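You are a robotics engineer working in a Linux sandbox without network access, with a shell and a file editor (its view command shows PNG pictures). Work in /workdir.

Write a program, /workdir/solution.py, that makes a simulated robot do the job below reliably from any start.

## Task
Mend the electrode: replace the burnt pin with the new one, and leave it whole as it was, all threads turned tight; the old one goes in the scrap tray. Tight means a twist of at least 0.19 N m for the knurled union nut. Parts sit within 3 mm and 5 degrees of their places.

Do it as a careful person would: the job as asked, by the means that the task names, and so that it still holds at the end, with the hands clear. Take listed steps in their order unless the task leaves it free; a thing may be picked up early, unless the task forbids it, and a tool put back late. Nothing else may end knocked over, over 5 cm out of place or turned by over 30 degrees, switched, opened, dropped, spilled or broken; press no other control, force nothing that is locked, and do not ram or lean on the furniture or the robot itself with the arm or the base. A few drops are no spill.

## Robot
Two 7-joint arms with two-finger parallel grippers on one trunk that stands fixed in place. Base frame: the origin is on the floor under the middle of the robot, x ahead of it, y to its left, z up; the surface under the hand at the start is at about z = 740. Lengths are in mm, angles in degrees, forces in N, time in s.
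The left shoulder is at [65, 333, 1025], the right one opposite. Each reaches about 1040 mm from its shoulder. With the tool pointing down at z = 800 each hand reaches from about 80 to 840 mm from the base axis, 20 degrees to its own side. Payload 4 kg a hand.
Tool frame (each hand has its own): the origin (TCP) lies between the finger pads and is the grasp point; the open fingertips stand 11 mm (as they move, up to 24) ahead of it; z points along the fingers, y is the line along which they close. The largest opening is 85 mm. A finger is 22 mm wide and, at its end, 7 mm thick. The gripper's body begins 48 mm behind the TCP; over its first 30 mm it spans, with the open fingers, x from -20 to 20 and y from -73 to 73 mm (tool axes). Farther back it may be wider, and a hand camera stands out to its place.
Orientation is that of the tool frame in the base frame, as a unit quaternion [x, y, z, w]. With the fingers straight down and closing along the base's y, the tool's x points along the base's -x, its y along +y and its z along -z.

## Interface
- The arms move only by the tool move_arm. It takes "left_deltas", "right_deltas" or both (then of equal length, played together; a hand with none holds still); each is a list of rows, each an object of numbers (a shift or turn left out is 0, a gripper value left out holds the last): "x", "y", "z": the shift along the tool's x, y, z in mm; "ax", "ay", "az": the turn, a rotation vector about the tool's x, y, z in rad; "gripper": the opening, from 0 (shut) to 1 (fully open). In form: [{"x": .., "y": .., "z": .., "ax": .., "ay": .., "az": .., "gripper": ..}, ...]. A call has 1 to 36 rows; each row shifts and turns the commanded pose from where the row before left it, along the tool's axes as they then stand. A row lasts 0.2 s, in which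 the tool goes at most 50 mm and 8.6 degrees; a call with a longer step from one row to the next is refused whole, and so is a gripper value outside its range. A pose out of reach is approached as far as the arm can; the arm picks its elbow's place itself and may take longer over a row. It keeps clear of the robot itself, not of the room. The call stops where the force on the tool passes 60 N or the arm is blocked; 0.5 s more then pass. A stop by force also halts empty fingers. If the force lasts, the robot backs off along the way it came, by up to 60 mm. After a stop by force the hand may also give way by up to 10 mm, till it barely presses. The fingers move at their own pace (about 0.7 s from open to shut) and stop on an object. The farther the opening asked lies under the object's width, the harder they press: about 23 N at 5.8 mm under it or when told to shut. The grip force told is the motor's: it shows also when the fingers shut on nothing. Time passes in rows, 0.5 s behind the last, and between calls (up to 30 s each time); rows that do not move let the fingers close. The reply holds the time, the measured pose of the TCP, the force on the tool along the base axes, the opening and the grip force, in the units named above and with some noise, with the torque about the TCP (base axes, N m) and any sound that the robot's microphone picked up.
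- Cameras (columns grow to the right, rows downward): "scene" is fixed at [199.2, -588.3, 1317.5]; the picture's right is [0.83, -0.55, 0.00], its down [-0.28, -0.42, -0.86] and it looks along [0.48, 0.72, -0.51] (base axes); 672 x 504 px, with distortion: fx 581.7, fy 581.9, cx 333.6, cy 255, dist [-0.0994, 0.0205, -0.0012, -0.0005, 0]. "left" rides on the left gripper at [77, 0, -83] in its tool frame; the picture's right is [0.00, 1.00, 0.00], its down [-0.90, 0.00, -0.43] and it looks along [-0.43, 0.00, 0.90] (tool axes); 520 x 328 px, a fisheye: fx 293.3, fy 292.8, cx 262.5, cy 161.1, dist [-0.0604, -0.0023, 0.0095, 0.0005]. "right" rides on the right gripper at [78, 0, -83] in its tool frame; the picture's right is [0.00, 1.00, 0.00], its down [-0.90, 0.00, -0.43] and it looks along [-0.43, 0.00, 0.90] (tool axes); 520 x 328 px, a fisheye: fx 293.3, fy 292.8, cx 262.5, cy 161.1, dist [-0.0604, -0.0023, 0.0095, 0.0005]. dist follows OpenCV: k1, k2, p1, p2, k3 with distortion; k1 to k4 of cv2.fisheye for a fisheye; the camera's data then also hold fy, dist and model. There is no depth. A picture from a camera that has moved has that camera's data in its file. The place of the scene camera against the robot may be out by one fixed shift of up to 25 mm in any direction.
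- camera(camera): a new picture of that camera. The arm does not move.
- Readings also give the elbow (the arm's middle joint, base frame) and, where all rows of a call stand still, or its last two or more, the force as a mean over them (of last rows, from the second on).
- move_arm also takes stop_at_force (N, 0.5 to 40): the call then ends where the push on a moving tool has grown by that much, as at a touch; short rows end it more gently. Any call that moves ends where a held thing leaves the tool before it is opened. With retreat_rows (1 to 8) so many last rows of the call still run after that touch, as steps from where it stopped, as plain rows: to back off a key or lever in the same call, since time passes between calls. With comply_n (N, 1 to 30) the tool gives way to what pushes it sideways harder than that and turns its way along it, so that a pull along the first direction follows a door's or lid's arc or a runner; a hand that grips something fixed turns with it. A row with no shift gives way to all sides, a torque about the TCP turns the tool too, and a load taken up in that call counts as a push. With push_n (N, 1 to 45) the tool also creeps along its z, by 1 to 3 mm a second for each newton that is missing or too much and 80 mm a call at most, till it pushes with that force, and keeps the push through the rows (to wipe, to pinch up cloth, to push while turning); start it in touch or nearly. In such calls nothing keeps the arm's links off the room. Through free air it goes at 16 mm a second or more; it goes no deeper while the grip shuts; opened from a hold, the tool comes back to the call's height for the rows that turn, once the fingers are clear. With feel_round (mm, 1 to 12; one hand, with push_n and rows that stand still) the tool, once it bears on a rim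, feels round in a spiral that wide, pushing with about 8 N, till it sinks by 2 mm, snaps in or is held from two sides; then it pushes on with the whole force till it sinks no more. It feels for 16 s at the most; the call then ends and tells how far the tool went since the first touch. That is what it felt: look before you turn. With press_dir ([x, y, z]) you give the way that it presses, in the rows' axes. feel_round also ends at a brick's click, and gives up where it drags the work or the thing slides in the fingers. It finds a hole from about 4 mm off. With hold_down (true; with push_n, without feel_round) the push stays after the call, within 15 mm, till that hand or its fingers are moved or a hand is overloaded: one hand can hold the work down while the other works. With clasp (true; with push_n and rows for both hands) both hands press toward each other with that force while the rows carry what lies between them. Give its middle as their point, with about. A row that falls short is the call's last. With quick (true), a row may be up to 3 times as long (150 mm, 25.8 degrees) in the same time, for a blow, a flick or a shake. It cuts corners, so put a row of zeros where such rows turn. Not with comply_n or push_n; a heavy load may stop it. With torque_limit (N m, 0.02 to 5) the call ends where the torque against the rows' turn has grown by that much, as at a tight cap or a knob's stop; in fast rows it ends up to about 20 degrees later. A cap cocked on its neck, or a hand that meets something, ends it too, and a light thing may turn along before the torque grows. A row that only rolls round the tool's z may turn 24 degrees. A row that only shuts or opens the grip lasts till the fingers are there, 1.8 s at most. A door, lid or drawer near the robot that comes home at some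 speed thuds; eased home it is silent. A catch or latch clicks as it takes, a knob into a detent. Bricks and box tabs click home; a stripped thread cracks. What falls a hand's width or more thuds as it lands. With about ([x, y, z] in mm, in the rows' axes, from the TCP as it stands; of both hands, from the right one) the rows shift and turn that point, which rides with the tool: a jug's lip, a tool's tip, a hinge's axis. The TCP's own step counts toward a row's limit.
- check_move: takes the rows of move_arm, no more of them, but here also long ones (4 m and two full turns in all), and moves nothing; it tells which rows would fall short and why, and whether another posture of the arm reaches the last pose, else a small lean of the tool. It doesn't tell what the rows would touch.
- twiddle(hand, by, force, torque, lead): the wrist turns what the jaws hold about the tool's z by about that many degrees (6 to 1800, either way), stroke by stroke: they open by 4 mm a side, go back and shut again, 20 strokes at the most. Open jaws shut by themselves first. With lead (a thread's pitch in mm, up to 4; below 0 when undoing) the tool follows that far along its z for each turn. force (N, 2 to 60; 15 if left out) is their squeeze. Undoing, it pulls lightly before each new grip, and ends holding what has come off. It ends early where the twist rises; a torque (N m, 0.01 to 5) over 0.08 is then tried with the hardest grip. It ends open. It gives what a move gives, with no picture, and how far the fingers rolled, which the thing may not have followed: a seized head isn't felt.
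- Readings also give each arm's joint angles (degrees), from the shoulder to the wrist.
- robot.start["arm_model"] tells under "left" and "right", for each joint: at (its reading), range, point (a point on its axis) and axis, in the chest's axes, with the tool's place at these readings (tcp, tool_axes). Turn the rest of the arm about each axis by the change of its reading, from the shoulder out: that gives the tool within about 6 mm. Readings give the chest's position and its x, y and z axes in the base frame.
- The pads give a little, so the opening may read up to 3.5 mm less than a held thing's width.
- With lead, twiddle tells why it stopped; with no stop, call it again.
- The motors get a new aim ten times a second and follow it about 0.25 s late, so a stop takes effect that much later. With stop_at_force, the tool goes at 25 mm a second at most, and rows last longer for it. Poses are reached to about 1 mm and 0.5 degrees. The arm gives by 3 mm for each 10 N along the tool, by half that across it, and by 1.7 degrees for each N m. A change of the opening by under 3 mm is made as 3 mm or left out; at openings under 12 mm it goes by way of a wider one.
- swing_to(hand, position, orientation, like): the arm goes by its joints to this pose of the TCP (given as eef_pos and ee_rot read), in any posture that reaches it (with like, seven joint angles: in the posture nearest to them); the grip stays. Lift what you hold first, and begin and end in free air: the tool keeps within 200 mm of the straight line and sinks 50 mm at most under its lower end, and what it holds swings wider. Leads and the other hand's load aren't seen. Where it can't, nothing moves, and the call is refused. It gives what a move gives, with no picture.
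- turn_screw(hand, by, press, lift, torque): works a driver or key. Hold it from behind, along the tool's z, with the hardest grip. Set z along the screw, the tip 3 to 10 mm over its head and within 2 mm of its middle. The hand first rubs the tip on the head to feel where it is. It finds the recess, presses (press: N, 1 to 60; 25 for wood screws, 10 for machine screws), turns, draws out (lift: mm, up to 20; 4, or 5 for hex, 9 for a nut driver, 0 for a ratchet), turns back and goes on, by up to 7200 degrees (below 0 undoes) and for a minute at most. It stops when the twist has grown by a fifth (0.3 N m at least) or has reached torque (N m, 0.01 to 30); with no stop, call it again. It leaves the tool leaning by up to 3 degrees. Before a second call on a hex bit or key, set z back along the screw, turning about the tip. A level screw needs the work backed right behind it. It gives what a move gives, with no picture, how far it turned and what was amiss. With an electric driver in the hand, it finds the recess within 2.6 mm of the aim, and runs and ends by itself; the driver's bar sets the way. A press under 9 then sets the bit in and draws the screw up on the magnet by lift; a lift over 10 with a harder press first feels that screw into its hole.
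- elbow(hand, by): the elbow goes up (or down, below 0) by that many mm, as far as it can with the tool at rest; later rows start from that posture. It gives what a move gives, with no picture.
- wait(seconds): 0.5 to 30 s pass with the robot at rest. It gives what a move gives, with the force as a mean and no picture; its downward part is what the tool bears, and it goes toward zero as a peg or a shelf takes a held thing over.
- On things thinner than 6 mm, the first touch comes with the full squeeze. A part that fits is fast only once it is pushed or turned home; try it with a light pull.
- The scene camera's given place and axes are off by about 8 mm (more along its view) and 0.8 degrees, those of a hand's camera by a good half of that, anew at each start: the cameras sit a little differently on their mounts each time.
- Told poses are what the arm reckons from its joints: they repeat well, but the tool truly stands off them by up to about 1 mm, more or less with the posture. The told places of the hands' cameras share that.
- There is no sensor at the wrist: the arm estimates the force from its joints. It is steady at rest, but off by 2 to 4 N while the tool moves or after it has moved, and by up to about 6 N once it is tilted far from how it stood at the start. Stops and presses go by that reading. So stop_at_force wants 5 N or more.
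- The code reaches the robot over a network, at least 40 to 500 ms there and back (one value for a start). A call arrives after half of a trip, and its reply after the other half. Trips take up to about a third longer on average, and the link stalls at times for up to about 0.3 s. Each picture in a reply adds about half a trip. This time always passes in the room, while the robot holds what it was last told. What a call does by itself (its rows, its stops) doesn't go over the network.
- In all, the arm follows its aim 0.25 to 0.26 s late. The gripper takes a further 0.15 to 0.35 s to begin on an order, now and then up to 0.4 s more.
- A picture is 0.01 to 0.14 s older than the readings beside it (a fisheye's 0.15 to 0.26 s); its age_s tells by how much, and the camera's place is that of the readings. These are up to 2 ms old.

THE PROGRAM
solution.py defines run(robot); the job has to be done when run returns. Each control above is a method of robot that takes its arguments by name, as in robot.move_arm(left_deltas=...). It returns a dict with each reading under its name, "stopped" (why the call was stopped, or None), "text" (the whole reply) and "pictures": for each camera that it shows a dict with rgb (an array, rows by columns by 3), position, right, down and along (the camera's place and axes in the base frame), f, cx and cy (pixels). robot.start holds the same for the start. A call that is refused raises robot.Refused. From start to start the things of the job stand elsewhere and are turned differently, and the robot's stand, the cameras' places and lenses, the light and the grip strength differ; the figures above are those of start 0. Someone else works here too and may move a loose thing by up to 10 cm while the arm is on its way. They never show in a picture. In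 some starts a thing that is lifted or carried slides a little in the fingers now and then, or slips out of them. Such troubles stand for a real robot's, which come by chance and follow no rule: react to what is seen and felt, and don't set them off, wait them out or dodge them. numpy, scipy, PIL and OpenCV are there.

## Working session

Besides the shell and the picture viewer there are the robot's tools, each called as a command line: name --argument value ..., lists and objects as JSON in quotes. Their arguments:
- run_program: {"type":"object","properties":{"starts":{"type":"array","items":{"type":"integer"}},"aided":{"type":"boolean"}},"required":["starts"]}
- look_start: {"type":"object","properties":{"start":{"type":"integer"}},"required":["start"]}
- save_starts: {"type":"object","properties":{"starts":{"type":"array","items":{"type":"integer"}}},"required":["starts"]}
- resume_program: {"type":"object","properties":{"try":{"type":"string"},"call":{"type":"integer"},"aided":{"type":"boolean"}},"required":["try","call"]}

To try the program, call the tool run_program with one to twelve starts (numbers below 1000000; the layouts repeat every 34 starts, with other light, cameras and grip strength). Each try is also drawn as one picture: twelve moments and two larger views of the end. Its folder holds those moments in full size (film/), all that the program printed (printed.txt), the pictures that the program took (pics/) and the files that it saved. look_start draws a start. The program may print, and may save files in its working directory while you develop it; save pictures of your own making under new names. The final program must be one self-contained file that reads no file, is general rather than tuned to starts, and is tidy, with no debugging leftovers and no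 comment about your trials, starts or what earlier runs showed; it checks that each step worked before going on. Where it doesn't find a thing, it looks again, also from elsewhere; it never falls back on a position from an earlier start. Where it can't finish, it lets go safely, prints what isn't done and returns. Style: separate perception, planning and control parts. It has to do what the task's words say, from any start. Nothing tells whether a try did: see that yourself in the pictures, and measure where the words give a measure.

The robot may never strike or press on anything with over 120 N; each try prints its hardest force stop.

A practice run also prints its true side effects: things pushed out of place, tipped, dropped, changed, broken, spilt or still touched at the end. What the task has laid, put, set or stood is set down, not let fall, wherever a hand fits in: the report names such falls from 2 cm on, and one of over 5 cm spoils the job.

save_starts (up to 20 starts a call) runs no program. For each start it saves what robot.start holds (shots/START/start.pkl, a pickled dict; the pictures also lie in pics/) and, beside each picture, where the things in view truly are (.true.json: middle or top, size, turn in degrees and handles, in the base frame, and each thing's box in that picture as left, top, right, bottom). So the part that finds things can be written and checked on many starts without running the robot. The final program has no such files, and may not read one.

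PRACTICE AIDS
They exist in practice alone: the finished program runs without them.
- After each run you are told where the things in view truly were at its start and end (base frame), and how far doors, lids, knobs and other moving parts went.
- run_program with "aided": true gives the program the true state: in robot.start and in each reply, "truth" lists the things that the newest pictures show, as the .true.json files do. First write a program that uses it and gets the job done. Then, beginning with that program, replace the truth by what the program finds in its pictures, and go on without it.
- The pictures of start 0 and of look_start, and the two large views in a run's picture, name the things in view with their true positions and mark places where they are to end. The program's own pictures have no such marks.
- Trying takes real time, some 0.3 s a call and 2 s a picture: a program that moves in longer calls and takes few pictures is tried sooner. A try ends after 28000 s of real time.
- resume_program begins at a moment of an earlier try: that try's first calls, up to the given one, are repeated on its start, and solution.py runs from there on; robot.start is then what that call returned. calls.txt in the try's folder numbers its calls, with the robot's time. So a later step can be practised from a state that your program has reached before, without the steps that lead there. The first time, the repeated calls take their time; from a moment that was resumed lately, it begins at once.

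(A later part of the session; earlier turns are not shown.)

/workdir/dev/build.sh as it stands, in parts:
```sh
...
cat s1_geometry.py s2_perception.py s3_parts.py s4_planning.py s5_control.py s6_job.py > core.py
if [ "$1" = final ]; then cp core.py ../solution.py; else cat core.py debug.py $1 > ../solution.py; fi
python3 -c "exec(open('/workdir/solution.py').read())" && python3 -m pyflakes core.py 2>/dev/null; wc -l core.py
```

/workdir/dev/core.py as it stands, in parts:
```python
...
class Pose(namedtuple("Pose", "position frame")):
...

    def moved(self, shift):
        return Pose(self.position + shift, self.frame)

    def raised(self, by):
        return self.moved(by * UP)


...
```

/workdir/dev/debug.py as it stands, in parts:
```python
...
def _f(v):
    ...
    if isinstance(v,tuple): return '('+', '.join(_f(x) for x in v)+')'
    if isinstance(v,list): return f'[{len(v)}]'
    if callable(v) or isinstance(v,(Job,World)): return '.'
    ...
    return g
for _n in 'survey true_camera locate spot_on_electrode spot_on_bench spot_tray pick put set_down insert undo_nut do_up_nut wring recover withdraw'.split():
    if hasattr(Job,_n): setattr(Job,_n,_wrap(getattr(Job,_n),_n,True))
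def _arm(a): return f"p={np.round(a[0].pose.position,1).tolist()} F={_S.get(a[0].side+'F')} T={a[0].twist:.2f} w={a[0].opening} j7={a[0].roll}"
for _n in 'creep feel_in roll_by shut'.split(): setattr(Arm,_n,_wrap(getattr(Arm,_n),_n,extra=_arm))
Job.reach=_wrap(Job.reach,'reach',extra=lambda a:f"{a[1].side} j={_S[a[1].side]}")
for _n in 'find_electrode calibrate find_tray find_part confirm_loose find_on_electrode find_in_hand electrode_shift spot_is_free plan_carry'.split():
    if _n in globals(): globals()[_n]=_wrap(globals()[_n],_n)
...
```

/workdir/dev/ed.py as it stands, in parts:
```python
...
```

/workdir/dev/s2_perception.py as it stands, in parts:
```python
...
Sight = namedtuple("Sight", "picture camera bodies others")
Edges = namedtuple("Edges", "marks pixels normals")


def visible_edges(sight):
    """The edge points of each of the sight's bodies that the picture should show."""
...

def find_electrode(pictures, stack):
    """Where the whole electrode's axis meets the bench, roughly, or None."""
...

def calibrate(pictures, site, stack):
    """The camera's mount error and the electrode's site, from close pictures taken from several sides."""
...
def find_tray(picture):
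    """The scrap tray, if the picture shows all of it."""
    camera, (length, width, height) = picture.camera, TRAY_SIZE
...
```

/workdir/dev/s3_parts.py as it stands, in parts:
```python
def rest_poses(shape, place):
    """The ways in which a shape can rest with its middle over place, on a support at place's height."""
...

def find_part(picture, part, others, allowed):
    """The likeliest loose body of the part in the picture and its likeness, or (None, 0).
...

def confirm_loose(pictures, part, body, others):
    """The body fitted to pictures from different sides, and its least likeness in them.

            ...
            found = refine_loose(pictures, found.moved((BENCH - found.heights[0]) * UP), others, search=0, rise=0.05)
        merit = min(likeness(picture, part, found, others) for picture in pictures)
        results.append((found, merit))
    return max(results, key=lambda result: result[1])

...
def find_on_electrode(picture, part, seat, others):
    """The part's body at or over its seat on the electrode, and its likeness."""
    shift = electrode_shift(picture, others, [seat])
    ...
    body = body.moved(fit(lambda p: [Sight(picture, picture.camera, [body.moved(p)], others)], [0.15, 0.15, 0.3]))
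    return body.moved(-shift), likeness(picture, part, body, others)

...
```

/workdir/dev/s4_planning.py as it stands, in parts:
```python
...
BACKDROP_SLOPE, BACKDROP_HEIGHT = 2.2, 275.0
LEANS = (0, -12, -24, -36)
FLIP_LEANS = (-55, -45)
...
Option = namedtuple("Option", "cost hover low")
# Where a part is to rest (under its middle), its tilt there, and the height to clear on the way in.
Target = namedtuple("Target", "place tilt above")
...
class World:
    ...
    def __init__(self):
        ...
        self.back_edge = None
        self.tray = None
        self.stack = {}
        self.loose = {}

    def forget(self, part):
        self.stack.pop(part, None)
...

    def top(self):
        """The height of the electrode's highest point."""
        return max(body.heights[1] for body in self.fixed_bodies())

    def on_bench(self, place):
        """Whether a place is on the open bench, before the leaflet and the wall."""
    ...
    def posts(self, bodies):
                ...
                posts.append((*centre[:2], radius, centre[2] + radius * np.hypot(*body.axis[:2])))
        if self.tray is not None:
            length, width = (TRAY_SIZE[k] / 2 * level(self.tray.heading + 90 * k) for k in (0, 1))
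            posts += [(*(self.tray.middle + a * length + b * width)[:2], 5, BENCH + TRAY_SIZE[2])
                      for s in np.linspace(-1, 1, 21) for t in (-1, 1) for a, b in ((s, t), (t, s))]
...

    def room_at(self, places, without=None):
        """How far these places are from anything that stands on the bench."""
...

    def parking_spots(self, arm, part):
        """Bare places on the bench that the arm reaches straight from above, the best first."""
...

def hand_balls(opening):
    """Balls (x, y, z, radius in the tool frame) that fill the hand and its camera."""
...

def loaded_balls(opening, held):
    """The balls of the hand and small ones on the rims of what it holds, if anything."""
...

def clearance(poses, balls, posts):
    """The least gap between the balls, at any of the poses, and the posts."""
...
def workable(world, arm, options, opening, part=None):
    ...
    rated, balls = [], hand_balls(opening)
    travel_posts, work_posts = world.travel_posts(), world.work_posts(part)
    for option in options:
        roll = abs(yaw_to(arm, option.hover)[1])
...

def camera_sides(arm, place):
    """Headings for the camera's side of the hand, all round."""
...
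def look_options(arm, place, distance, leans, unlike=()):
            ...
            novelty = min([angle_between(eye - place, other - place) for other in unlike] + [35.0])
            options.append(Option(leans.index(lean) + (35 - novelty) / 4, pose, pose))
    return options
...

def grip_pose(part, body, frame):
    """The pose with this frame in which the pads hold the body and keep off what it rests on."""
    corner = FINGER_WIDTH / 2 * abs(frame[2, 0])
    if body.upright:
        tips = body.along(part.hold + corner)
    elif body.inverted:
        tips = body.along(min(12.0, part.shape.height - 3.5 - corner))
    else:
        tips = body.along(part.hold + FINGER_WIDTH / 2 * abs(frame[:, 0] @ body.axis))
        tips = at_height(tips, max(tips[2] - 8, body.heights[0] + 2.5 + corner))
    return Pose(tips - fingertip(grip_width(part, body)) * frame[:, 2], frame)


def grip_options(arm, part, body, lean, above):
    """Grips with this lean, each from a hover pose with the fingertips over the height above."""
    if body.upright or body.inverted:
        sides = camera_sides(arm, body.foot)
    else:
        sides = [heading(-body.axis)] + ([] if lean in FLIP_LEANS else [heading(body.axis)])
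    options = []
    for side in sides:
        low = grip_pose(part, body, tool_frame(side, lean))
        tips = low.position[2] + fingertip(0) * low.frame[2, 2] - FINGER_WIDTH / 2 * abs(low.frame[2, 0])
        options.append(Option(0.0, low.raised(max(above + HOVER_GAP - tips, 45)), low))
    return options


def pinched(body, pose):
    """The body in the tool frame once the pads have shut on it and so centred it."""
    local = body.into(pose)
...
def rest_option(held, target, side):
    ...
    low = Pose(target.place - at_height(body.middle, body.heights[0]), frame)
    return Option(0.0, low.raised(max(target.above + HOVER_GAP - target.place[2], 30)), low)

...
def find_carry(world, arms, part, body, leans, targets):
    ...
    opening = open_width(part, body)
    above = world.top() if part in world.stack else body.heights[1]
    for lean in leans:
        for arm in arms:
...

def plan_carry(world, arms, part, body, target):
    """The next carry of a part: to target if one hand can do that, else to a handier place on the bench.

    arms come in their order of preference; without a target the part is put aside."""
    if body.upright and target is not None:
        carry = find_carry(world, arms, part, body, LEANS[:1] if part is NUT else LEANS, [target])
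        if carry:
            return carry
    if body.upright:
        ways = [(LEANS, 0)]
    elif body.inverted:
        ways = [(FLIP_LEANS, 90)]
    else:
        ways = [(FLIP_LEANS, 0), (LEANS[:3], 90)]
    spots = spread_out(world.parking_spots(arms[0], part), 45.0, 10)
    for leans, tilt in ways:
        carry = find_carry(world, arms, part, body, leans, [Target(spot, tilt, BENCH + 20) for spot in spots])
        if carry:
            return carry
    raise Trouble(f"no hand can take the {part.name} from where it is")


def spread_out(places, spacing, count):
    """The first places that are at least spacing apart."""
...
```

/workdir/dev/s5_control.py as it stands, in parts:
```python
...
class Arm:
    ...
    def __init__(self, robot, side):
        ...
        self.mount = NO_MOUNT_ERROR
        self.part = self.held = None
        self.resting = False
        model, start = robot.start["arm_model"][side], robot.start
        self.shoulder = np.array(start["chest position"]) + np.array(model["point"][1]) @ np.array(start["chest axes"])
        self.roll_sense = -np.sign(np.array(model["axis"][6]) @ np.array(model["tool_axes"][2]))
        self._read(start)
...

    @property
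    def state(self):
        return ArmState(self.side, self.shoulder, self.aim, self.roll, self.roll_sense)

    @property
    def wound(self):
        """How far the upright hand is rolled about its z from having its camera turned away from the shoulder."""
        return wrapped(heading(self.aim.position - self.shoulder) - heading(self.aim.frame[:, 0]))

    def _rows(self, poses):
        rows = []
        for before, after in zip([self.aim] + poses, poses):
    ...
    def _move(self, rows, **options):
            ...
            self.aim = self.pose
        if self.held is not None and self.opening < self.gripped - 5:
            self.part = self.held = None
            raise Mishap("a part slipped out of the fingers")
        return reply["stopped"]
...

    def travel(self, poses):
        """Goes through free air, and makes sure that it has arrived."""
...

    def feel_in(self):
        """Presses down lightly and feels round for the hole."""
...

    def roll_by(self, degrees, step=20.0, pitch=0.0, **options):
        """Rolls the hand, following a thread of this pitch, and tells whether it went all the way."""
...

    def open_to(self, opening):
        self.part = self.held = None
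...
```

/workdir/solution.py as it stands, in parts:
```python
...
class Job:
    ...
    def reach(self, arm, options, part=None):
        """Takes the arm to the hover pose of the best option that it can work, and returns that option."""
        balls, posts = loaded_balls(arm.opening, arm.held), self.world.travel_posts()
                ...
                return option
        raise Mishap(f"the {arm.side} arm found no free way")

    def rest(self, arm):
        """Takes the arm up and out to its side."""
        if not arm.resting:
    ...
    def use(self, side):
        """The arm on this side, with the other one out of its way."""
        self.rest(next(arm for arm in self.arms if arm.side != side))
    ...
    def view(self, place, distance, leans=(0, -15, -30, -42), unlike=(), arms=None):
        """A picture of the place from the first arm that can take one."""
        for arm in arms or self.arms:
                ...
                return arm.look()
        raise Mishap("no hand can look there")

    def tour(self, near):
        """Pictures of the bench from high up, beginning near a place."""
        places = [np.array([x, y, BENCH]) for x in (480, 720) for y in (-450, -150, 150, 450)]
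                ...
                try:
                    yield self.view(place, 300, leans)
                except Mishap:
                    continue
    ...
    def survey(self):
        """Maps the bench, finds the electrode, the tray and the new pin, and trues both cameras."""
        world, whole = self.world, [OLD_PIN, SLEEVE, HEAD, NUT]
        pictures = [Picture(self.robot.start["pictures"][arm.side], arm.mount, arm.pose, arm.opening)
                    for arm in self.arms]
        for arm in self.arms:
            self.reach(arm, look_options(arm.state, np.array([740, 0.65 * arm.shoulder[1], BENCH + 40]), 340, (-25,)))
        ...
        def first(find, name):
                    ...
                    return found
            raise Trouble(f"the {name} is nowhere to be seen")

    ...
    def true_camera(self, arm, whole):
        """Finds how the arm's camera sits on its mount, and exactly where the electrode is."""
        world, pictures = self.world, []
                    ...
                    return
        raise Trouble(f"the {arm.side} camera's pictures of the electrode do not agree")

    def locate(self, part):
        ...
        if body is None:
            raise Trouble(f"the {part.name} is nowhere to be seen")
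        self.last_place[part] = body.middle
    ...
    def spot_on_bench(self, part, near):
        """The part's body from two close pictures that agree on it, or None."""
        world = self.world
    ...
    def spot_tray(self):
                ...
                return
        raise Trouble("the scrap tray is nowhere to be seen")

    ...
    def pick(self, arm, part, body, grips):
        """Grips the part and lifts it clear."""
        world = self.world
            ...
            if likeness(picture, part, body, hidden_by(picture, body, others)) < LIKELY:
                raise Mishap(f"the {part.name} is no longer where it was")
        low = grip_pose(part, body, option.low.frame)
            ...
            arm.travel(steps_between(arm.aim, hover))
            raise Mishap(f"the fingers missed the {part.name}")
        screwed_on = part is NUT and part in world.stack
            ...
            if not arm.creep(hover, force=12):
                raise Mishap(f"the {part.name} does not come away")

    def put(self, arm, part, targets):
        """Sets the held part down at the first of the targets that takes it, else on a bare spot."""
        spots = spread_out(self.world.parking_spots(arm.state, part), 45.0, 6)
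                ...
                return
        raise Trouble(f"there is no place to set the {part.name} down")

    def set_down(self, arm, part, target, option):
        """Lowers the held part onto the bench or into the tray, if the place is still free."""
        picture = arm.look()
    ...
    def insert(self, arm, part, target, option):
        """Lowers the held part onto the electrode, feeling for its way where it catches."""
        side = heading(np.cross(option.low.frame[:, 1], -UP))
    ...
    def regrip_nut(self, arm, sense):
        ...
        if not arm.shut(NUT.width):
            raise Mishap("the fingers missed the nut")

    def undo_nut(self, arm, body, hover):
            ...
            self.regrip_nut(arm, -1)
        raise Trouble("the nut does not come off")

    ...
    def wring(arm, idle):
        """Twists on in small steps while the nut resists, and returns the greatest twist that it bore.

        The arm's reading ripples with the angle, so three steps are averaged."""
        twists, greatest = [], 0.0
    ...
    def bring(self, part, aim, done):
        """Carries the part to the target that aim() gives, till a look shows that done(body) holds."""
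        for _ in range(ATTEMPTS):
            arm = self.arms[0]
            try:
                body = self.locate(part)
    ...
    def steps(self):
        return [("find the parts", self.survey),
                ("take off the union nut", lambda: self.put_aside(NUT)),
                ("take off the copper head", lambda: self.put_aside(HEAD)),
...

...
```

```bash
cd /workdir/dev; python3 - <<'E'
from ed import *
cut(q,'def find_part','def confirm_loose','''def patches_of(picture, part, others):
    """The patches of the part's colour and about its size that the others do not explain."""
    mask = picture.coloured(part.colour)
    for other in others:
        mask &= ~silhouette(picture, other)
    for patch in blobs(cv2.morphologyEx(mask.astype(np.uint8), cv2.MORPH_CLOSE, np.ones((3, 3), np.uint8)))[:40]:
        pixel = picture.camera.pixel_size(picture.camera.on_plane(patch.mean(axis=0), BENCH + 20))
        extent = 2 * np.linalg.norm(patch - patch.mean(axis=0), axis=1).max() * pixel
        longest = np.hypot(2 * part.shape.radius, part.shape.height)
        if len(patch) * pixel ** 2 > part.shape.radius ** 2 and extent < 1.6 * longest:
            yield patch


def find_part(picture, part, others, can_rest):
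    """Sightings of the part lying loose, the likeliest first.

    others are bodies known to be there, and can_rest tells where a loose body can be."""
    camera, sightings = picture.camera, []
    for patch in patches_of(picture, part, others):
        guesses = []
        for body in rest_poses(part.shape, BENCH * UP):
            body = body.moved(camera.on_plane(patch.mean(axis=0), body.middle[2]) - body.middle)
            if not (can_rest(body) and picture.shows(np.array([body.foot, body.along(part.shape.height)])).all()):
                continue
            edges = visible_edges(Sight(picture, camera, [body], []))[0]
            if len(edges.pixels) > 8:
                shift = picture.best_shift(edges.pixels, edges.normals, min(16 / camera.pixel_size(body.middle), 24))
                merit = picture.edge_strength(edges.pixels + shift, edges.normals).mean()
                middle = camera.on_plane(camera.project(body.middle) + shift, body.middle[2])
                guesses.append((merit + 0.05 * (body.tilt < 5), body.moved(middle - body.middle)))
        found = [refine_loose([picture], guess, [], search=0) for _, guess in sorted(guesses, key=lambda g: -g[0])[:4]]
        merits = [likeness(picture, part, body, []) * min(lookup(silhouette(picture, body), patch).mean() / 0.8, 1)
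                  for body in found]
        sightings += [max(map(Sighting, merits, found), key=merit_of)] if found else []
    return sorted((s for s in sightings if s.merit > LIKELY and can_rest(s.body)), key=merit_of, reverse=True)


''')
sub(q,'def rest_poses(','''LIKELY = 0.45
# A body found in pictures, and how much they look like it.
Sighting = namedtuple("Sighting", "merit body")


def merit_of(sighting):
    return sighting.merit


def rest_poses(''')
sub(q,'''    """The body fitted to pictures from different sides, and its least likeness in them.''','''    """The body fitted to pictures from different sides, with its least likeness in them.''')
sub(q,'''        merit = min(likeness(picture, part, found, others) for picture in pictures)
        results.append((found, merit))
    return max(results, key=lambda result: result[1])''','''        results.append(Sighting(min(likeness(picture, part, found, others) for picture in pictures), found))
    return max(results, key=merit_of)''')
sub(q,'''    """The part's body at or over its seat on the electrode, and its likeness."""''','''    """A sighting of the part at or over its seat on the electrode."""''')
sub(q,"    return body.moved(-shift), likeness(picture, part, body, others)","    return Sighting(likeness(picture, part, body, others), body.moved(-shift))")

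sub(pl,"LEANS = (0, -12, -24, -36)","LEANS = (0, -12, -24, -36, 12, 24)")
sub(pl,'''        self.tray = None
        self.stack''','''        self.fixture = []
        self.tray = None
        self.stack''')
cut(pl,'    def on_bench','    def room_at','''    def can_rest(self, body):
        """Whether a loose body can be there: before the leaflet and the wall, and not inside the block."""
        x, y = body.middle[:2]
        columns, block = abs(self.map.points[0, :, 1] - y) < 8, self.fixture[1]
        ends = np.array([body.foot, body.middle, body.along(body.shape.height)])
        return bool(columns.any() and 300 < x < self.back_edge[columns].max() + 25
                    and not ((block.inset(ends) > 2) & (ends[:, 2] < block.top - 8)).any())

    def posts(self, bodies):
        """The bodies and the furnishings as upright posts: x, y, radius and top."""
        posts = [(*point[:2], 5, box.top) for box in self.fixture for point in box.grid(8.0)]
        for body in bodies:
            corners = body.shape.section
            for radius, height in np.vstack([corners, (corners + np.roll(corners, 1, axis=0)) / 2]):
                centre = body.along(height)
                posts.append((*centre[:2], radius, centre[2] + radius * np.hypot(*body.axis[:2])))
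        floor = self.tray.grid(7.0)
        posts += [(*point[:2], 5, self.tray.top) for point in floor[self.tray.inset(floor) < 4]]
        for y, front in zip(self.map.points[0, ::3, 1], self.back_edge[::3]):
            posts += [(front + depth, y, 9, BENCH + min(25 + BACKDROP_SLOPE * depth, BACKDROP_HEIGHT))
                      for depth in range(5, 200, 15) if np.hypot(front + depth, y) < 1150]
        return np.array(posts, float)

    def travel_posts(self):
        return np.empty((0, 4)) if self.site is None else self.posts(self.bodies())

    def work_posts(self, part, pose):
        """What the hand has to keep off while it grips the part or sets it down at this pose."""
        if part is None:
            return self.travel_posts()
        if apart(pose.position + fingertip(part.width) * pose.frame[:, 2], self.site) > 20:
            return self.posts(self.bodies(part))
        return self.posts([body for other, body in self.loose.items() if other is not part])

''')
sub(pl,'''        if self.tray is not None:
            room = np.minimum(room, np.linalg.norm(places - self.tray.middle, axis=1) - 100)
        return room''','''        return np.minimum(room, np.linalg.norm(places - self.tray.middle, axis=1) - 100)''')
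cut(pl,'def loaded_balls','def clearance','''def carried_balls(part, held, pose):
    """Small balls (in the tool frame) on the rims of the held body, where it is and where it may slide to."""
    marks = np.array([(r, z, phi) for r, z in held.shape.rims for phi in np.arange(12) * np.pi / 6])
    points = held.surface(marks, np.array([300.0, 900.0, 0.0]))
    points = np.vstack([points, points - slack(part) * UP @ pose.frame])
    return np.column_stack([points, np.ones(len(points))])


''')
sub(pl,'''    travel_posts, work_posts = world.travel_posts(), world.work_posts(part)
''','''    travel_posts, work_posts = world.travel_posts(), world.work_posts(part, options[0].low)
''')
sub(pl,"options.append(Option(leans.index(lean) + (35 - novelty) / 4, pose, pose))","options.append(Option(1.5 * leans.index(lean) + (35 - novelty) / 4, pose, pose))")
cut(pl,'def grip_pose','def pinched','''def grip_pose(part, body, frame):
    """The pose with this frame in which the pads cover the body's axis and keep off what it rests on."""
    corner = FINGER_WIDTH / 2 * abs(frame[2, 0])
    if body.upright or body.inverted:
        height = part.hold + corner if body.upright else min(12.0, part.shape.height - 3.5 - corner)
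        tips = body.along(height) - 15 * frame[2, 2] * at_height(frame[:, 2], 0)
    else:
        tips = body.along(part.hold + FINGER_WIDTH / 2 * abs(frame[:, 0] @ body.axis))
        tips = at_height(tips, max(tips[2] - 8, body.heights[0] + 2.5 + corner))
    return Pose(tips - fingertip(grip_width(part, body)) * frame[:, 2], frame)


def grip_options(world, arm, part, body, lean):
    """Grips with this lean, each with a hover pose that has the fingers over the part and would lift it clear."""
    if body.upright or body.inverted:
        sides = camera_sides(arm, body.foot)
    else:
        sides = [heading(-body.axis)] + ([] if lean in FLIP_LEANS else [heading(body.axis)])
    around = world.top(part) if apart(body.middle, world.site) < 45 else body.heights[0] + 15
    lift = around + slack(part) + 6 - body.heights[0]
    options = []
    for side in sides:
        low = grip_pose(part, body, tool_frame(side, lean))
        tips = low.position[2] + fingertip(0) * low.frame[2, 2] - FINGER_WIDTH / 2 * abs(low.frame[2, 0])
        options.append(Option(0.0, low.raised(max(max(around, body.heights[1]) + HOVER_GAP - tips, lift)), low))
    return options


''')
sub(pl,'''    def top(self):
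        """The height of the electrode's highest point."""
        return max(body.heights[1] for body in self.fixed_bodies())''','''    def top(self, without=None):
        """The height of the electrode's highest point."""
        return max(body.heights[1] for body in self.fixed_bodies(without))''')
sub(pl,"return Option(0.0, low.raised(max(target.above + HOVER_GAP - target.place[2], 30)), low)","return Option(0.0, low.raised(target.above - target.place[2]), low)")
sub(pl,"# Where a part is to rest (under its middle), its tilt there, and the height to clear on the way in.","# Where a part is to rest (under its middle), its tilt there, and the height at which it is brought there.")
sub(pl,'''    above = world.top() if part in world.stack else body.heights[1]
''','')
sub(pl,"grip_options(arm, part, body, lean, above)","grip_options(world, arm, part, body, lean)")
cut(pl,'def plan_carry','def spread_out','''def plan_carry(world, arms, part, body, target):
    """The next carry of a part: to target if one hand can do that, else to a handier place on the bench.

    arms come in their order of preference; without a target the part is put aside."""
    if target is not None and not body.inverted and body.upright == (target.tilt == 0):
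        carry = find_carry(world, arms, part, body, LEANS[:1] if part is NUT else LEANS, [target])
        if carry:
            return carry
    if body.upright:
        ways = [(LEANS, 0)]
    elif body.inverted:
        ways = [(FLIP_LEANS, 90), (LEANS, 180)]
    else:
        ways = [(FLIP_LEANS, 0), (LEANS, 90)]
    for leans, tilt in ways:
        carry = find_carry(world, arms, part, body, leans, world.parking_targets(arms[0], part, tilt))
        if carry:
            return carry
    raise Mishap(f"no hand can take the {part.name} from where it is")
''')
cut(pl,'def spread_out',None,'')
cut(pl,'    def parking_spots','def hand_balls','''    def parking_targets(self, arm, part, tilt):
        """Bare places on the bench that the arm reaches straight from above, the best first."""
        places = self.map.points[::4, ::4].reshape(-1, 3)
        room = self.room_at(places, part)
        from_site = np.linalg.norm(places[:, :2] - self.site[:2], axis=1)
        from_shoulder = np.linalg.norm(places[:, :2] - arm.shoulder[:2], axis=1)
        cost = from_site - 1.5 * np.minimum(room, 95) + 2 * np.maximum(places[:, 0] - self.site[0] + 30, 0)
        usable = (room > 50) & (from_site > 130) & (from_site < 330) & (from_shoulder > 420) & (from_shoulder < 680)
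        targets = []
        for place in places[usable][np.argsort(cost[usable])]:
            if len(targets) < 8 and all(apart(place, target.place) >= 55 for target in targets):
                targets.append(Target(place, tilt, BENCH + PIN.height + 8))
        return targets


''')

sub(c,'''        self.part = self.held = None
        self.resting = False
''','''        self.part = self.held = self.gripped = None
        self.resting = False
''')
sub(c,'''        self.roll_sense = -np''','''        self.turn_sense = np.sign(model["axis"][0][2])
        self.roll_sense = -np''')
sub(c,'''        if self.held is not None and self.opening < self.gripped - 5:
            self.part = self.held = None
            raise Mishap("a part slipped out of the fingers")''','''        if self.held is not None and (self.opening < self.gripped - 5 or "left the tool" in str(reply["stopped"])):
            name, self.part, self.held = self.part.name, None, None
            raise Mishap(f"the {name} slipped out of the fingers")''')
cut(c,'    def travel','    def feel_in','''    def _arrive(self, ran):
        miss = self.pose.position - self.aim.position
        turn = Rotation.from_matrix(self.pose.frame @ self.aim.frame.T).as_rotvec(degrees=True)
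        if not ran or np.linalg.norm(miss) > 4 or np.linalg.norm(turn) > 3:
            self.aim = self.pose
            raise Mishap(f"the {self.side} arm did not get where it was sent")
        self.aim = Pose(self.aim.position + 0.4 * miss, rotation(0.4 * turn) @ self.aim.frame)

    def travel(self, poses):
        """Goes through free air, and makes sure that it has arrived."""
        self.resting = False
        self._arrive(self.follow(poses))

    def swing(self, pose):
        """Goes by the joints to a pose in the open, and into the plain posture with the elbow up."""
        plain = [self.turn_sense * heading(pose.position - self.shoulder), 20, 0, 90, 0, 70, 0]
        reply = self.robot.swing_to(hand=self.side, position=pose.position.tolist(), like=[float(a) for a in plain],
                                    orientation=Rotation.from_matrix(pose.frame).as_quat().tolist())
        self._read(reply)
        self.aim = pose
        self._arrive(not reply["stopped"])

    def creep(self, height, force=6.0):
        """Goes slowly up or down till the TCP is at this height, and tells whether it got there without a touch."""
        rise = height - self.aim.position[2]
        return self.follow(steps_between(self.aim, self.aim.raised(rise), step=5.0 if rise > 0 else 3.0),
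                           stop_at_force=force)

''')
cut(c,'    def roll_by','    def open_to','''    def roll_by(self, degrees, step=20.0, sink=0.0, **options):
        """Rolls the hand while it sinks by so much, and tells whether it went all the way."""
        count = int(abs(degrees) / step) + 1
        poses = [Pose(self.aim.position - share * sink * UP, self.aim.frame @ rotation([0, 0, share * degrees]))
                 for share in np.arange(1, count + 1) / count]
        return self.follow(poses, **options)

''')
sub(g,'''    def moved(self, shift):
        return Pose(self.position + shift, self.frame)

    def raised(self, by):
        return self.moved(by * UP)
''','''    @property
    def height(self):
        return self.position[2]

    @property
    def camera_side(self):
        return heading(np.cross(self.frame[:, 1], -UP))

    def raised(self, by):
        return Pose(self.position + by * UP, self.frame)
''')
E
grep -n "\.moved(" s4_planning.py s5_control.py | head; grep -n "position\[2\]" s4_planning.py s5_control.py
```

```text
s4_planning.py:144:    return min(float((pose.position[2] + balls[:, :3] @ pose.frame[2] - balls[:, 3]).min()) for pose in poses) - BENCH
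s4_planning.py:190:    for height in max(start.position[2], goal.position[2]) + np.arange(0, 200, 20):
s4_planning.py:191:        up, over = (pose.raised(height - pose.position[2]) for pose in (start, goal))
s4_planning.py:265:        tips = low.position[2] + fingertip(0) * low.frame[2, 2] - FINGER_WIDTH / 2 * abs(low.frame[2, 0])
s5_control.py:101:        rise = height - self.aim.position[2]
```

```bash
cd /workdir/dev; sed -i 's/pose.position\[2\]/pose.height/g; s/start.position\[2\]/start.height/; s/goal.position\[2\]/goal.height/; s/low.position\[2\]/low.height/; s/self.aim.position\[2\]/self.aim.height/' s4_planning.py s5_control.py
cat > s6_job.py <<'E'
# =============================================================================
# The job
# =============================================================================

ATTEMPTS = 12
SEATED = 2.5
STROKE = 240.0
TIGHT = 0.19


class Job:
    def __init__(self, robot):
        self.robot = robot
        self.arms = [Arm(robot, "left"), Arm(robot, "right")]
        self.world = World()
        self.last_place = {}
        self.tight = False

    # ---- Getting about

    def reach(self, arm, options, part=None):
        """Takes the arm to the hover pose of the best option that it can work, and returns that option."""
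        balls, posts = hand_balls(arm.opening), self.world.travel_posts()
        if arm.held is not None:
            balls = np.vstack([balls, carried_balls(arm.part, arm.held, arm.pose)])
        for option in workable(self.world, arm.state, options, arm.opening, part)[:8]:
            poses = route(arm.state, option.hover, balls, posts)
            if poses and arm.can_follow(poses + [option.low]):
                arm.travel(poses)
                return option
        raise Mishap(f"the {arm.side} arm found no free way")

    def rest(self, arm):
        """Takes the arm up and out to its side."""
        if not arm.resting:
            pose = resting_pose(arm.state)
            poses = route(arm.state, pose, hand_balls(arm.opening), self.world.travel_posts())
            if poses and arm.can_follow(poses):
                arm.travel(poses)
            else:
                arm.creep(max(arm.aim.height, BENCH + 240), force=15)
            arm.swing(pose)
            arm.resting = True

    def use(self, side):
        """The arm on this side, with the other one out of its way."""
        self.rest(next(arm for arm in self.arms if arm.side != side))
        return next(arm for arm in self.arms if arm.side == side)

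    def view(self, place, distance, leans=(0, -15, -30, -42), unlike=(), arms=None):
        """A picture of the place from the first arm that can take one."""
        for arm in arms or self.arms:
            options = look_options(arm.state, place, distance, leans, unlike)
            if workable(self.world, arm.state, options, arm.opening):
                self.reach(self.use(arm.side), options)
                return arm.look()
        raise Mishap("no hand can look there")

    def tour(self, near):
        """Pictures of the bench from high up, beginning near a place."""
        places = [np.array([x, y, BENCH]) for x in (450, 720) for y in (-480, -160, 160, 480)]
        for leans in ((-25, -35, 0), (0, -15, -35)):
            for place in [at_height(near, BENCH)] + sorted(places, key=lambda place: apart(place, near)):
                try:
                    yield self.view(place, 300, leans, arms=sorted(self.arms, key=lambda arm: -arm.nearness(place)))
                except Mishap:
                    continue

    # ---- Finding things

    def survey(self):
        """Maps the bench, finds the electrode, the tray and the new pin, and trues both cameras."""
        world, whole = self.world, [OLD_PIN, SLEEVE, HEAD, NUT]
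        pictures = [Picture(self.robot.start["pictures"][arm.side], arm.mount, arm.pose, arm.opening)
                    for arm in self.arms if not arm.has_moved]
        for arm in self.arms:
            arm.swing(resting_pose(arm.state))
        for arm in self.arms:
            self.reach(arm, look_options(arm.state, np.array([740, 0.65 * arm.shoulder[1], BENCH + 40]), 340, (-25,)))
            pictures.append(arm.look())
        more = self.tour(np.array([600.0, 0.0, BENCH]))

        def first(find, name):
            for picture in chain(pictures[::-1], more):
                if picture not in pictures:
                    pictures.append(picture)
                found = find(picture)
                if found is not None:
                    return found
            raise Trouble(f"the {name} is nowhere to be seen")

        site = first(lambda picture: find_electrode(picture, whole), "electrode")
        world.tray = first(find_tray, "scrap tray")
        for picture in pictures:
            world.map.add(picture)
        world.back_edge = world.map.back_edge(site[0] + 70)
        world.place_electrode(site, find_fittings(pictures, site), whole)
        self.arms.sort(key=lambda arm: apart(arm.shoulder, site))
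        for arm in self.arms[::-1]:
            self.true_camera(arm, whole)
        self.last_place = {part: world.site for part in whole}
        sightings = [s for picture in pictures for s in find_part(picture, NEW_PIN, world.bodies(), world.can_rest)]
        self.last_place[NEW_PIN] = max(sightings, key=merit_of).body.middle if sightings else world.site
        self.locate(NEW_PIN)
        return True

    def true_camera(self, arm, whole):
        """Finds how the arm's camera sits on its mount, and exactly where the electrode is."""
        world, pictures = self.world, []
        for distance in (150, 90, 130, 80, 110, 160):
            eyes = [picture.camera.eye for picture in pictures]
            pictures.append(self.view(world.site + 105 * UP, distance, unlike=eyes, arms=[arm]))
            if len(pictures) >= 4:
                mount, site, support = calibrate(pictures, world.site, whole)
                if support > LIKELY:
                    arm.mount = mount
                    world.place_electrode(site, find_fittings(pictures, site), whole)
                    return
        raise Mishap(f"the {arm.side} camera's pictures of the electrode do not agree")

    def locate(self, part):
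        """Finds the part, and returns its body."""
        for body in filter(None, self.search(part)):
            self.last_place[part] = body.middle
            return body
        raise Trouble(f"the {part.name} is nowhere to be seen")

    def search(self, part):
        """Looks for the part where it was last, then all over; gives its body or None for each look."""
        world, near = self.world, self.last_place[part]
        if apart(near, world.site) < 60:
            yield self.spot_on_electrode(part)
        yield self.spot_on_bench(part, near)
        tried = []
        for picture in self.tour(near):
            for _, body in find_part(picture, part, world.bodies(part), world.can_rest)[:3]:
                if sum(apart(body.middle, place) < 30 for place in tried) < 2:
                    tried.append(body.middle)
                    yield self.spot_on_bench(part, body.middle)
        yield self.spot_on_electrode(part)

    def spot_on_electrode(self, part):
        """The part's body if a slanting look shows it on the electrode, or None."""
        world, seat = self.world, seated(part, self.world.site)
        picture = self.view(seat.middle, 100, (24, 12, 0, -15, -30), arms=self.arms[:1])
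        merit, body = find_on_electrode(picture, part, seat, world.fixed_bodies(part))
        if merit < LIKELY:
            return None
        rise = body.foot[2] - seat.foot[2]
        world.forget(part)
        world.stack[part] = seat if rise < SEATED else seat.moved(rise * UP)
        return world.stack[part]

    def spot_on_bench(self, part, near):
        """The part's body from two close pictures that agree on it, or None."""
        world, others = self.world, self.world.bodies(part)
        try:
            first = self.view(at_height(near, BENCH + 20), 150)
            for _, guess in find_part(first, part, others, world.can_rest)[:2]:
                second = self.view(guess.middle, 120, unlike=[first.camera.eye])
                merit, body = confirm_loose([first, second], part, guess, others)
                if merit > LIKELY and world.can_rest(body):
                    world.forget(part)
                    world.loose[part] = body
                    return body
        except Mishap as mishap:
            print(f"Looking elsewhere, because {mishap}.")
        return None

    def spot_tray(self):
        for tray in filter(None, map(find_tray, self.tour(self.world.tray.middle))):
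            self.world.tray = tray
            return
        raise Trouble("the scrap tray is nowhere to be seen")

    # ---- Handling parts

    def pick(self, arm, part, body, grips):
        """Grips the part and lifts it clear."""
        world = self.world
        arm.open_to(open_width(part, body))
        option = self.reach(arm, grips, part)
        if part in world.loose:
            picture, others = arm.look(), world.bodies(part)
            body = refine_loose([picture], body, others, search=4)
            if likeness(picture, part, body, others) < LIKELY:
                raise Mishap(f"the {part.name} is no longer where it was")
        low = grip_pose(part, body, option.low.frame)
        arm.travel(steps_between(arm.aim, low.raised(option.hover.height - low.height)))
        arm.creep(low.height)
        if arm.pose.height - low.height > SEATED or not arm.shut(grip_width(part, body)):
            raise Mishap(f"the fingers missed the {part.name}")
        screwed_on = part is NUT and part in world.stack
        world.forget(part)
        if screwed_on:
            self.undo_nut(arm, body, option.hover.height)
        else:
            arm.take(part, body)
            if not arm.creep(option.hover.height, force=12):
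                raise Mishap(f"the {part.name} does not come away")

    def put(self, arm, part, targets):
        """Sets the held part down at the first of the targets that takes it, else on a bare spot."""
        world = self.world
        for target in targets[:4] + world.parking_targets(arm.state, part, targets[0].tilt)[:6]:
            options = rest_options(arm.state, arm.held, target)
            if not workable(world, arm.state, options, arm.opening, part):
                continue
            option = self.reach(arm, options, part)
            on_electrode = apart(target.place, world.site) < 5
            if (self.insert if on_electrode else self.set_down)(arm, part, target, option):
                body = arm.held.out_of(option.low)
                self.last_place[part] = body.middle
                if on_electrode and part is NUT:
                    self.do_up_nut(arm, option.low.height)
                arm.open_to(open_width(part, body))
                arm.travel(steps_between(arm.aim, arm.aim.raised(max(body.heights[1] + 38 - arm.aim.height, 30))))
                (world.stack if on_electrode else world.loose)[part] = body
                return
        raise Mishap(f"there is no place to set the {part.name} down")

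    def lower(self, arm, height):
        """Lowers the held part till it touches, and tells whether it is down; it may have slid in the fingers."""
        arm.creep(height - 1.5)
        short = arm.pose.height - height
        return short < SEATED or short - slide_in_hand(arm.look(), arm.part, arm.held) < SEATED

    def set_down(self, arm, part, target, option):
        """Lowers the held part onto the bench or into the tray, if the place is still free."""
        picture, body = arm.look(), arm.held.out_of(arm.pose)
        colour = "red" if self.world.tray.inset(target.place) > 0 else None
        hanging = [body.moved(-drop * UP) for drop in np.linspace(0, slack(part), 3)]
        if not spot_is_free(picture, target.place, part.shape.radius + 18, colour, hanging):
            return False
        for _ in range(3):
            arm.creep(option.low.height - 1.5)
            if arm.pose.height - option.low.height < slack(part):
                return True
        arm.creep(option.hover.height, force=15)
        return False

    def insert(self, arm, part, target, option):
        """Lowers the held part onto the electrode, feeling for its way where it catches."""
        picture = arm.look()
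        slide = slide_in_hand(picture, part, arm.held)
        if abs(slide) < SEATED:
            arm.held = centred_in_hand(picture, arm.held)
        shift = electrode_shift(picture, self.world.fixed_bodies(), [arm.held.out_of(arm.pose).moved(-slide * UP)])
        option = rest_option(arm.held, target._replace(place=target.place + shift), option.low.camera_side)
        arm.travel(steps_between(arm.aim, option.hover))
        if self.lower(arm, option.low.height):
            return True
        arm.feel_in()
        if self.lower(arm, option.low.height):
            return True
        arm.creep(option.hover.height, force=15)
        return False

    def free_hand(self, arm):
        """Lets go of whatever the hand has, once that rests on something, and lifts the hand clear."""
        if arm.held is not None:
            drop = arm.held.out_of(arm.aim).heights[0] - BENCH
            arm.part = arm.held = None
            arm.creep(arm.aim.height - drop, force=8)
        arm.open_to(min(arm.opening + 18, FULL_OPENING))
        arm.creep(max(arm.aim.height, BENCH + 190), force=15)

    # ---- The nut

    def regrip_nut(self, arm, sense, height):
        """Lets go of the nut, winds the hand back for a stroke in this sense, and grips again at this height."""
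        arm.open_to(NUT.width + 14)
        arm.roll_by(-sense * STROKE / 2 - arm.wound, 24, arm.aim.height - height)
        if not arm.shut(NUT.width):
            raise Mishap("the fingers missed the nut")

    def undo_nut(self, arm, body, clear):
        """Unscrews the gripped nut, stroke by stroke, till a light pull lifts it to the height clear."""
        self.tight = False
        to_go = seated(NUT, self.world.site).foot[2] + THREAD - body.foot[2]
        free = body.moved(max(to_go, 0) * UP)
        while to_go > -4 * PITCH:
            stroke = STROKE / 2 + arm.wound
            lead = stroke / 360 * PITCH
            arm.roll_by(-stroke, sink=-np.clip(to_go, 0, lead))
            to_go -= lead
            height = arm.aim.height
            if to_go < -PITCH / 2:
                arm.take(NUT, free)
                if arm.creep(clear):
                    return
                arm.creep(height, force=15)
            self.regrip_nut(arm, -1, height)
        raise Mishap("the nut does not come off")

    def do_up_nut(self, arm, start):
        """Screws the nut down from the hand's height start, slowly where its seat is near, till it is tight."""
        idle, to_go = [arm.twist], THREAD
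        while to_go > -3 * PITCH:
            before = arm.wound
            stroke = STROKE / 2 - before
            pace, limit = (15, 0.45) if to_go > PITCH else (6, 0.3)
            ran = arm.roll_by(stroke, pace, np.clip(to_go, 0, stroke / 360 * PITCH), torque_limit=limit)
            if not ran and self.wring(arm, np.mean(idle)) > 1.4 * TIGHT:
                self.tight = True
                return
            to_go -= max(arm.wound - before, 30) / 360 * PITCH
            self.regrip_nut(arm, 1, start - THREAD + max(to_go, 0))
            idle.append(arm.twist)

    def wring(self, arm, idle):
        """Twists on in small steps while the nut resists, and returns the greatest twist that it bore.

        The arm's reading ripples with the angle, so three steps are averaged."""
        twists, greatest = [], 0.0
        while len(twists) < 22 and greatest < 2.1 * TIGHT:
            arm.roll_by(2.0)
            twists.append(arm.twist - idle)
            greatest = max(greatest, sum(twists[-3:]) / 3)
            if len(twists) > 7 and greatest < 0.6 * TIGHT:
                break
        return greatest

    # ---- The steps: each call looks, does one carry if that is needed, and tells whether the step was done before

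    def carry(self, part, body, target):
        carry = plan_carry(self.world, [arm.state for arm in self.arms], part, body, target)
        arm = self.use(carry.side)
        try:
            self.pick(arm, part, body, carry.grips)
            self.put(arm, part, carry.targets)
        except Mishap:
            if part not in self.world.stack and part not in self.world.loose:
                self.last_place[part] = arm.pose.position
            self.free_hand(arm)
            raise

    def put_aside(self, part):
        body = self.locate(part)
        done = apart(body.middle, self.world.site) > 90
        if not done:
            self.carry(part, body, None)
        return done

    def scrap(self, part):
        self.spot_tray()
        body, tray = self.locate(part), self.world.tray
        done = tray.inset(body.middle) > 5 and body.heights[0] < BENCH + 12
        if not done:
            self.carry(part, body, Target(tray.middle + TRAY_FLOOR * UP, 0 if body.upright else 90,
                                          tray.top + slack(part) + 6))
        return done

    def mount(self, part):
        body, seat = self.locate(part), seated(part, self.world.site)
        done = np.linalg.norm(body.foot - seat.foot) < SEATED and body.tilt < 4 and (self.tight or part is not NUT)
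        if not done:
            self.carry(part, body, Target(seat.foot + (THREAD if part is NUT else 0) * UP, 0,
                                          self.world.top(part) + slack(part) + 6))
        return done

    def steps(self):
        return [("find the parts", self.survey),
                ("take off the union nut", lambda: self.put_aside(NUT)),
                ("take off the copper head", lambda: self.put_aside(HEAD)),
                ("take off the sleeve", lambda: self.put_aside(SLEEVE)),
                ("put the burnt pin in the scrap tray", lambda: self.scrap(OLD_PIN)),
                ("set the new pin in the holder", lambda: self.mount(NEW_PIN)),
                ("put the sleeve back", lambda: self.mount(SLEEVE)),
                ("put the copper head back", lambda: self.mount(HEAD)),
                ("do the union nut up tight", lambda: self.mount(NUT)),
                ("see that the burnt pin is still in the tray", lambda: self.scrap(OLD_PIN))]

    def persist(self, step):
        """Repeats the step till it finds itself done."""
        for _ in range(ATTEMPTS):
            try:
                if step():
                    return
            except (Mishap, self.robot.Refused) as mishap:
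                print(f"Trying again, because {mishap}.")
                if any(arm.lost for arm in self.arms):
                    self.withdraw()
        raise Trouble("a step does not work out")

    def withdraw(self):
        """Takes both hands, empty, away from the work."""
        for arm in sorted(self.arms, key=lambda arm: arm.aim.height):
            try:
                if not arm.resting:
                    self.free_hand(arm)
                    self.rest(arm)
            except (Mishap, self.robot.Refused) as mishap:
                print(f"The {arm.side} hand is not back at rest, because {mishap}.")


def run(robot):
    job = Job(robot)
    to_do = job.steps()
    try:
        while to_do:
            job.persist(to_do[0][1])
            del to_do[0]
    except Trouble as trouble:
        print(f"Stopped, because {trouble}. Not done: {'; '.join(name for name, _ in to_do)}.")
    finally:
        job.withdraw()
E
python3 - <<'E'
from ed import *
sub(j,'''        pictures = [Picture(self.robot.start["pictures"][arm.side], arm.mount, arm.pose, arm.opening)
                    for arm in self.arms if not arm.has_moved]
''','''        pictures = [arm.first_picture for arm in self.arms]
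''')
sub(j,'''                    yield self.view(place, 300, leans, arms=sorted(self.arms, key=lambda arm: -arm.nearness(place)))
''','''                    yield self.view(place, 300, leans)
''')
cut(j,'''        for _ in range(ATTEMPTS):
            try:
                if step()''','''    def withdraw''','''        for attempt in range(ATTEMPTS):
            try:
                if step():
                    return
            except (Mishap, self.robot.Refused) as mishap:
                print(f"Trying again, because {mishap}.")
                if attempt % 2:
                    self.withdraw()
        raise Trouble("a step does not work out")

''')
sub(c,'''        self.aim = self.pose

    def _read''','''        self.aim = self.pose
        self.first_picture = Picture(start["pictures"][side], self.mount, self.pose, self.opening)

    def _read''')
sub(pl,'def camera_sides','''def resting_pose(arm):
    """A pose high up on the arm's own side."""
    out = np.array([380.0, 0.5 * arm.shoulder[1], 20.0])
    return Pose(arm.shoulder + out, tool_frame(heading(out)))


def camera_sides''')
sub(pl,'    def forget(self','''    def place_electrode(self, site, turn, parts):
        self.site, self.stack = site, {part: seated(part, site) for part in parts}
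        self.fixture = [Box(at_height(site, BENCH), turn, size) for size in (PLATE_SIZE, BLOCK_SIZE, FITTINGS_SIZE)]

    def forget(self''')
cut(p,'def find_electrode','def calibrate','''def find_electrode(picture, stack):
    """Where the whole electrode's axis meets the bench, roughly, or None."""
    best, best_merit = None, 0.25
    for patch in blobs(opened(picture.coloured("brass") | picture.coloured("copper"), 3)):
        place = picture.camera.on_plane(patch.mean(axis=0), BENCH + 90)
        area = len(patch) * picture.camera.pixel_size(place) ** 2
        if not (1200 < area < 7000 and np.hypot(*place[:2]) < 1000):
            continue

        def model(p, start=at_height(place, BENCH)):
            return [Sight(picture, picture.camera, electrode(start + [p[0], p[1], 0], stack), [])]

        shift = fit(model, [20, 20], search=18)
        site = at_height(place[:2] + shift, BENCH)
        nut, head = seated(NUT, site), seated(HEAD, site)
        colours = colour_share(picture, nut, "brass", [head]), colour_share(picture, head, "copper", [nut])
        merit = edge_support(model(shift)[0]) * min(colours)
        if merit > best_merit:
            best, best_merit = site, merit
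    return best


''')
d='debug.py'
sub(d,"'survey true_camera locate spot_on_electrode spot_on_bench spot_tray pick put set_down insert undo_nut do_up_nut wring recover withdraw'","'survey true_camera locate spot_on_electrode spot_on_bench spot_askew spot_tray pick put set_down insert undo_nut do_up_nut wring free_hand withdraw'")
sub(d,"find_in_hand electrode_shift spot_is_free plan_carry","slide_in_hand find_askew spot_is_free plan_carry")
sub(d,"    if isinstance(v,list): return f'[{len(v)}]'","    if isinstance(v,list): return '['+' '.join(_f(x) for x in v[:3])+']' if v and isinstance(v[0],Sighting) else f'[{len(v)}]'")
sub(d,"for _n in 'creep feel_in roll_by shut'.split()","for _n in 'creep feel_in roll_by shut swing'.split()")
E
./build.sh; cat > t15.py <<'E'
from lg import *
whole=[OLD_PIN,SLEEVE,HEAD,NUT]; out=[]
import os
for run in [os.path.basename(r) for r in sorted(glob.glob('/workdir/runs/011*'))]:
    L=loadlog(run)
    if L['site'] is None: continue
    r=[]
    for e in L['pics'][:2]:
        s=find_electrode(pic(e),whole); r.append(None if s is None else (round(apart(s,L['site']),1),round(find_fittings([pic(e)],s))))
    out.append((run[9:],r))
print(out)
for i in range(34):
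    d,T=load(i); r=[]
    for h in('left','right'):
        s=find_electrode(Picture(d['pictures'][h],NO_MOUNT_ERROR,Pose(np.array(d[h+'_eef_pos']),Rotation.from_quat(d[h+'_ee_rot']).as_matrix()),85),whole)
        r.append('-' if s is None else round(apart(s,T['copper head']['centre'])))
    print(i,r,end=' ')
E
python3 t15.py
```

```text
1620 core.py
[('10', [(4.8, -90), (2.8, -89)]), ('12', [(5.0, -90), (1.1, -89)]), ('15', [(3.3, -92), (7.5, -90)]), ('16', [(5.3, -90), (17.7, -92)]), ('17', [(7.6, -90), (15.5, -97)]), ('2', [(4.2, -90), (11.7, -90)]), ('22', [(3.3, -90), (11.0, -90)]), ('24', [(4.3, -90), (1.7, -89)]), ('26', [(6.1, -90), (3.0, -89)]), ('33', [(2.3, -90), (4.9, -90)]), ('4', [(2.9, -90), (4.8, -89)]), ('8', [(1.3, -90), (5.0, -90)])]
0 ['-', '-'] 1 ['-', 213] 2 [5, '-'] 3 [1, 5] 4 [5, 5] 5 [10, '-'] 6 [10, '-'] 7 [6, 230] 8 [3, '-'] 9 [8, '-'] 10 [3, 148] 11 [6, 175] 12 [3, '-'] 13 [4, 11] 14 [5, 8] 15 ['-', 7] 16 [6, 138] 17 ['-', 271] 18 [3, 17] 19 [3, 5] 20 [5, 10] 21 [4, 145] 22 ['-', '-'] 23 [11, 490] 24 ['-', '-'] 25 [6, 8] 26 [11, 6] 27 ['-', 10] 28 [13, 309] 29 [5, 563] 30 [9, 6] 31 [5, 144] 32 [219, 8] 33 ['-', '-'] 
```

```bash
cd /workdir/dev; python3 - <<'E'
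from ed import *
cut(p,'def find_electrode','def calibrate','''def find_electrode(picture, stack):
    """Sightings of the whole electrode, each with the holder's body."""
    sightings = []
    for patch in blobs(opened(picture.coloured("brass") | picture.coloured("copper"), 3)):
        place = picture.camera.on_plane(patch.mean(axis=0), BENCH + 90)
        area = len(patch) * picture.camera.pixel_size(place) ** 2
        if not (1200 < area < 7000 and np.hypot(*place[:2]) < 1000):
            continue

        def model(p, start=at_height(place, BENCH)):
            return [Sight(picture, picture.camera, electrode(start + [p[0], p[1], 0], stack), [])]

        sight = model(fit(model, [20, 20], search=18))[0]
        colours = [colour_share(picture, body, part.colour, [other for other in sight.bodies if other is not body])
                   for part, body in zip(stack, sight.bodies[1:]) if part in (HEAD, NUT)]
        sightings.append(Sighting(edge_support(sight) * min(colours), sight.bodies[0]))
    return sightings


''')
s=open(q).read(); i=s.index('LIKELY = 0.45'); k=s.index('def rest_poses('); blk=s[i:k]; open(q,'w').write(s[:i]+s[k:])
sub(p,'''Edges = namedtuple("Edges", "marks pixels normals")


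''','''Edges = namedtuple("Edges", "marks pixels normals")
'''+blk.replace('LIKELY = 0.45\n','').replace('"merit body")\n','"merit body")\nLIKELY = 0.45\n'))
E
./build.sh; cat > t15.py <<'E'
from lg import *
whole=[OLD_PIN,SLEEVE,HEAD,NUT]; T_=[];F=[];T0=[]
import os
for run in [os.path.basename(r) for r in sorted(glob.glob('/workdir/runs/011*'))]:
    L=loadlog(run)
    if L['site'] is None: continue
    for e in L['pics'][:2]:
        for m,b in find_electrode(pic(e),whole): (T0 if apart(b.foot,L['site'])<30 else F).append((round(m,2),round(apart(b.foot,L['site']))))
for i in range(34):
    d,T=load(i); r=[]
    for h in('left','right'):
        for m,b in find_electrode(Picture(d['pictures'][h],NO_MOUNT_ERROR,Pose(np.array(d[h+'_eef_pos']),Rotation.from_quat(d[h+'_ee_rot']).as_matrix()),85),whole):
            e=apart(b.foot,T['copper head']['centre']); (T_ if e<30 else F).append((round(m,2),round(e)))
print(sorted(T0)[:10],sorted(T_)[:14],sorted(F)[::-1][:10],sep='\n')
E
python3 t15.py
```

```text
1615 core.py
[(0.71, 5), (0.71, 7), (0.73, 2), (0.73, 5), (0.74, 3), (0.75, 1), (0.75, 15), (0.76, 5), (0.76, 11), (0.77, 3)]
[(0.0, 5), (0.0, 6), (0.0, 6), (0.0, 6), (0.0, 8), (0.0, 8), (0.0, 8), (0.0, 18), (0.0, 23), (0.0, 23), (0.08, 25), (0.09, 24), (0.17, 8), (0.22, 20)]
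[(0.38, 530), (0.35, 511), (0.32, 563), (0.31, 309), (0.31, 145), (0.31, 122), (0.29, 326), (0.29, 270), (0.29, 219), (0.29, 206)]
```

```bash
cd /workdir/dev; python3 - <<'E'
from ed import *
sub(p,'''    """Sightings of the whole electrode, each with the holder's body."""
    sightings = []
''','''    """Where the whole electrode's axis meets the bench, roughly, or None."""
    best = Sighting(LIKELY + 0.1, None)
''')
sub(p,'''        sightings.append(Sighting(edge_support(sight) * min(colours), sight.bodies[0]))
    return sightings
''','''        best = max(best, Sighting(edge_support(sight) * min(colours), sight.bodies[0]), key=merit_of)
    return None if best.body is None else at_height(best.body.foot, BENCH)
''')
E
./build.sh; cat > res.py <<'E'
import sys,glob,re
for r in sorted(glob.glob(f'/workdir/runs/{sys.argv[1]}_*'),key=lambda r:int(r.split('start')[1])):
    try: L=open(r+'/trace.txt').read().split('\n')
    except Exception: print(r,'no trace'); continue
    last=[l for l in L if re.match(r' *\d+ ',l)][-1].split()
    print(r.split('start')[1],'calls',last[0],'t',last[1],'picks',sum('> pick' in l for l in L),'feel',sum('= feel_in' in l for l in L),'wring',[l.split()[4] for l in L if '= wring' in l],'mis',sum('PRINT' in l for l in L))
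E
```

```text
1615 core.py
```

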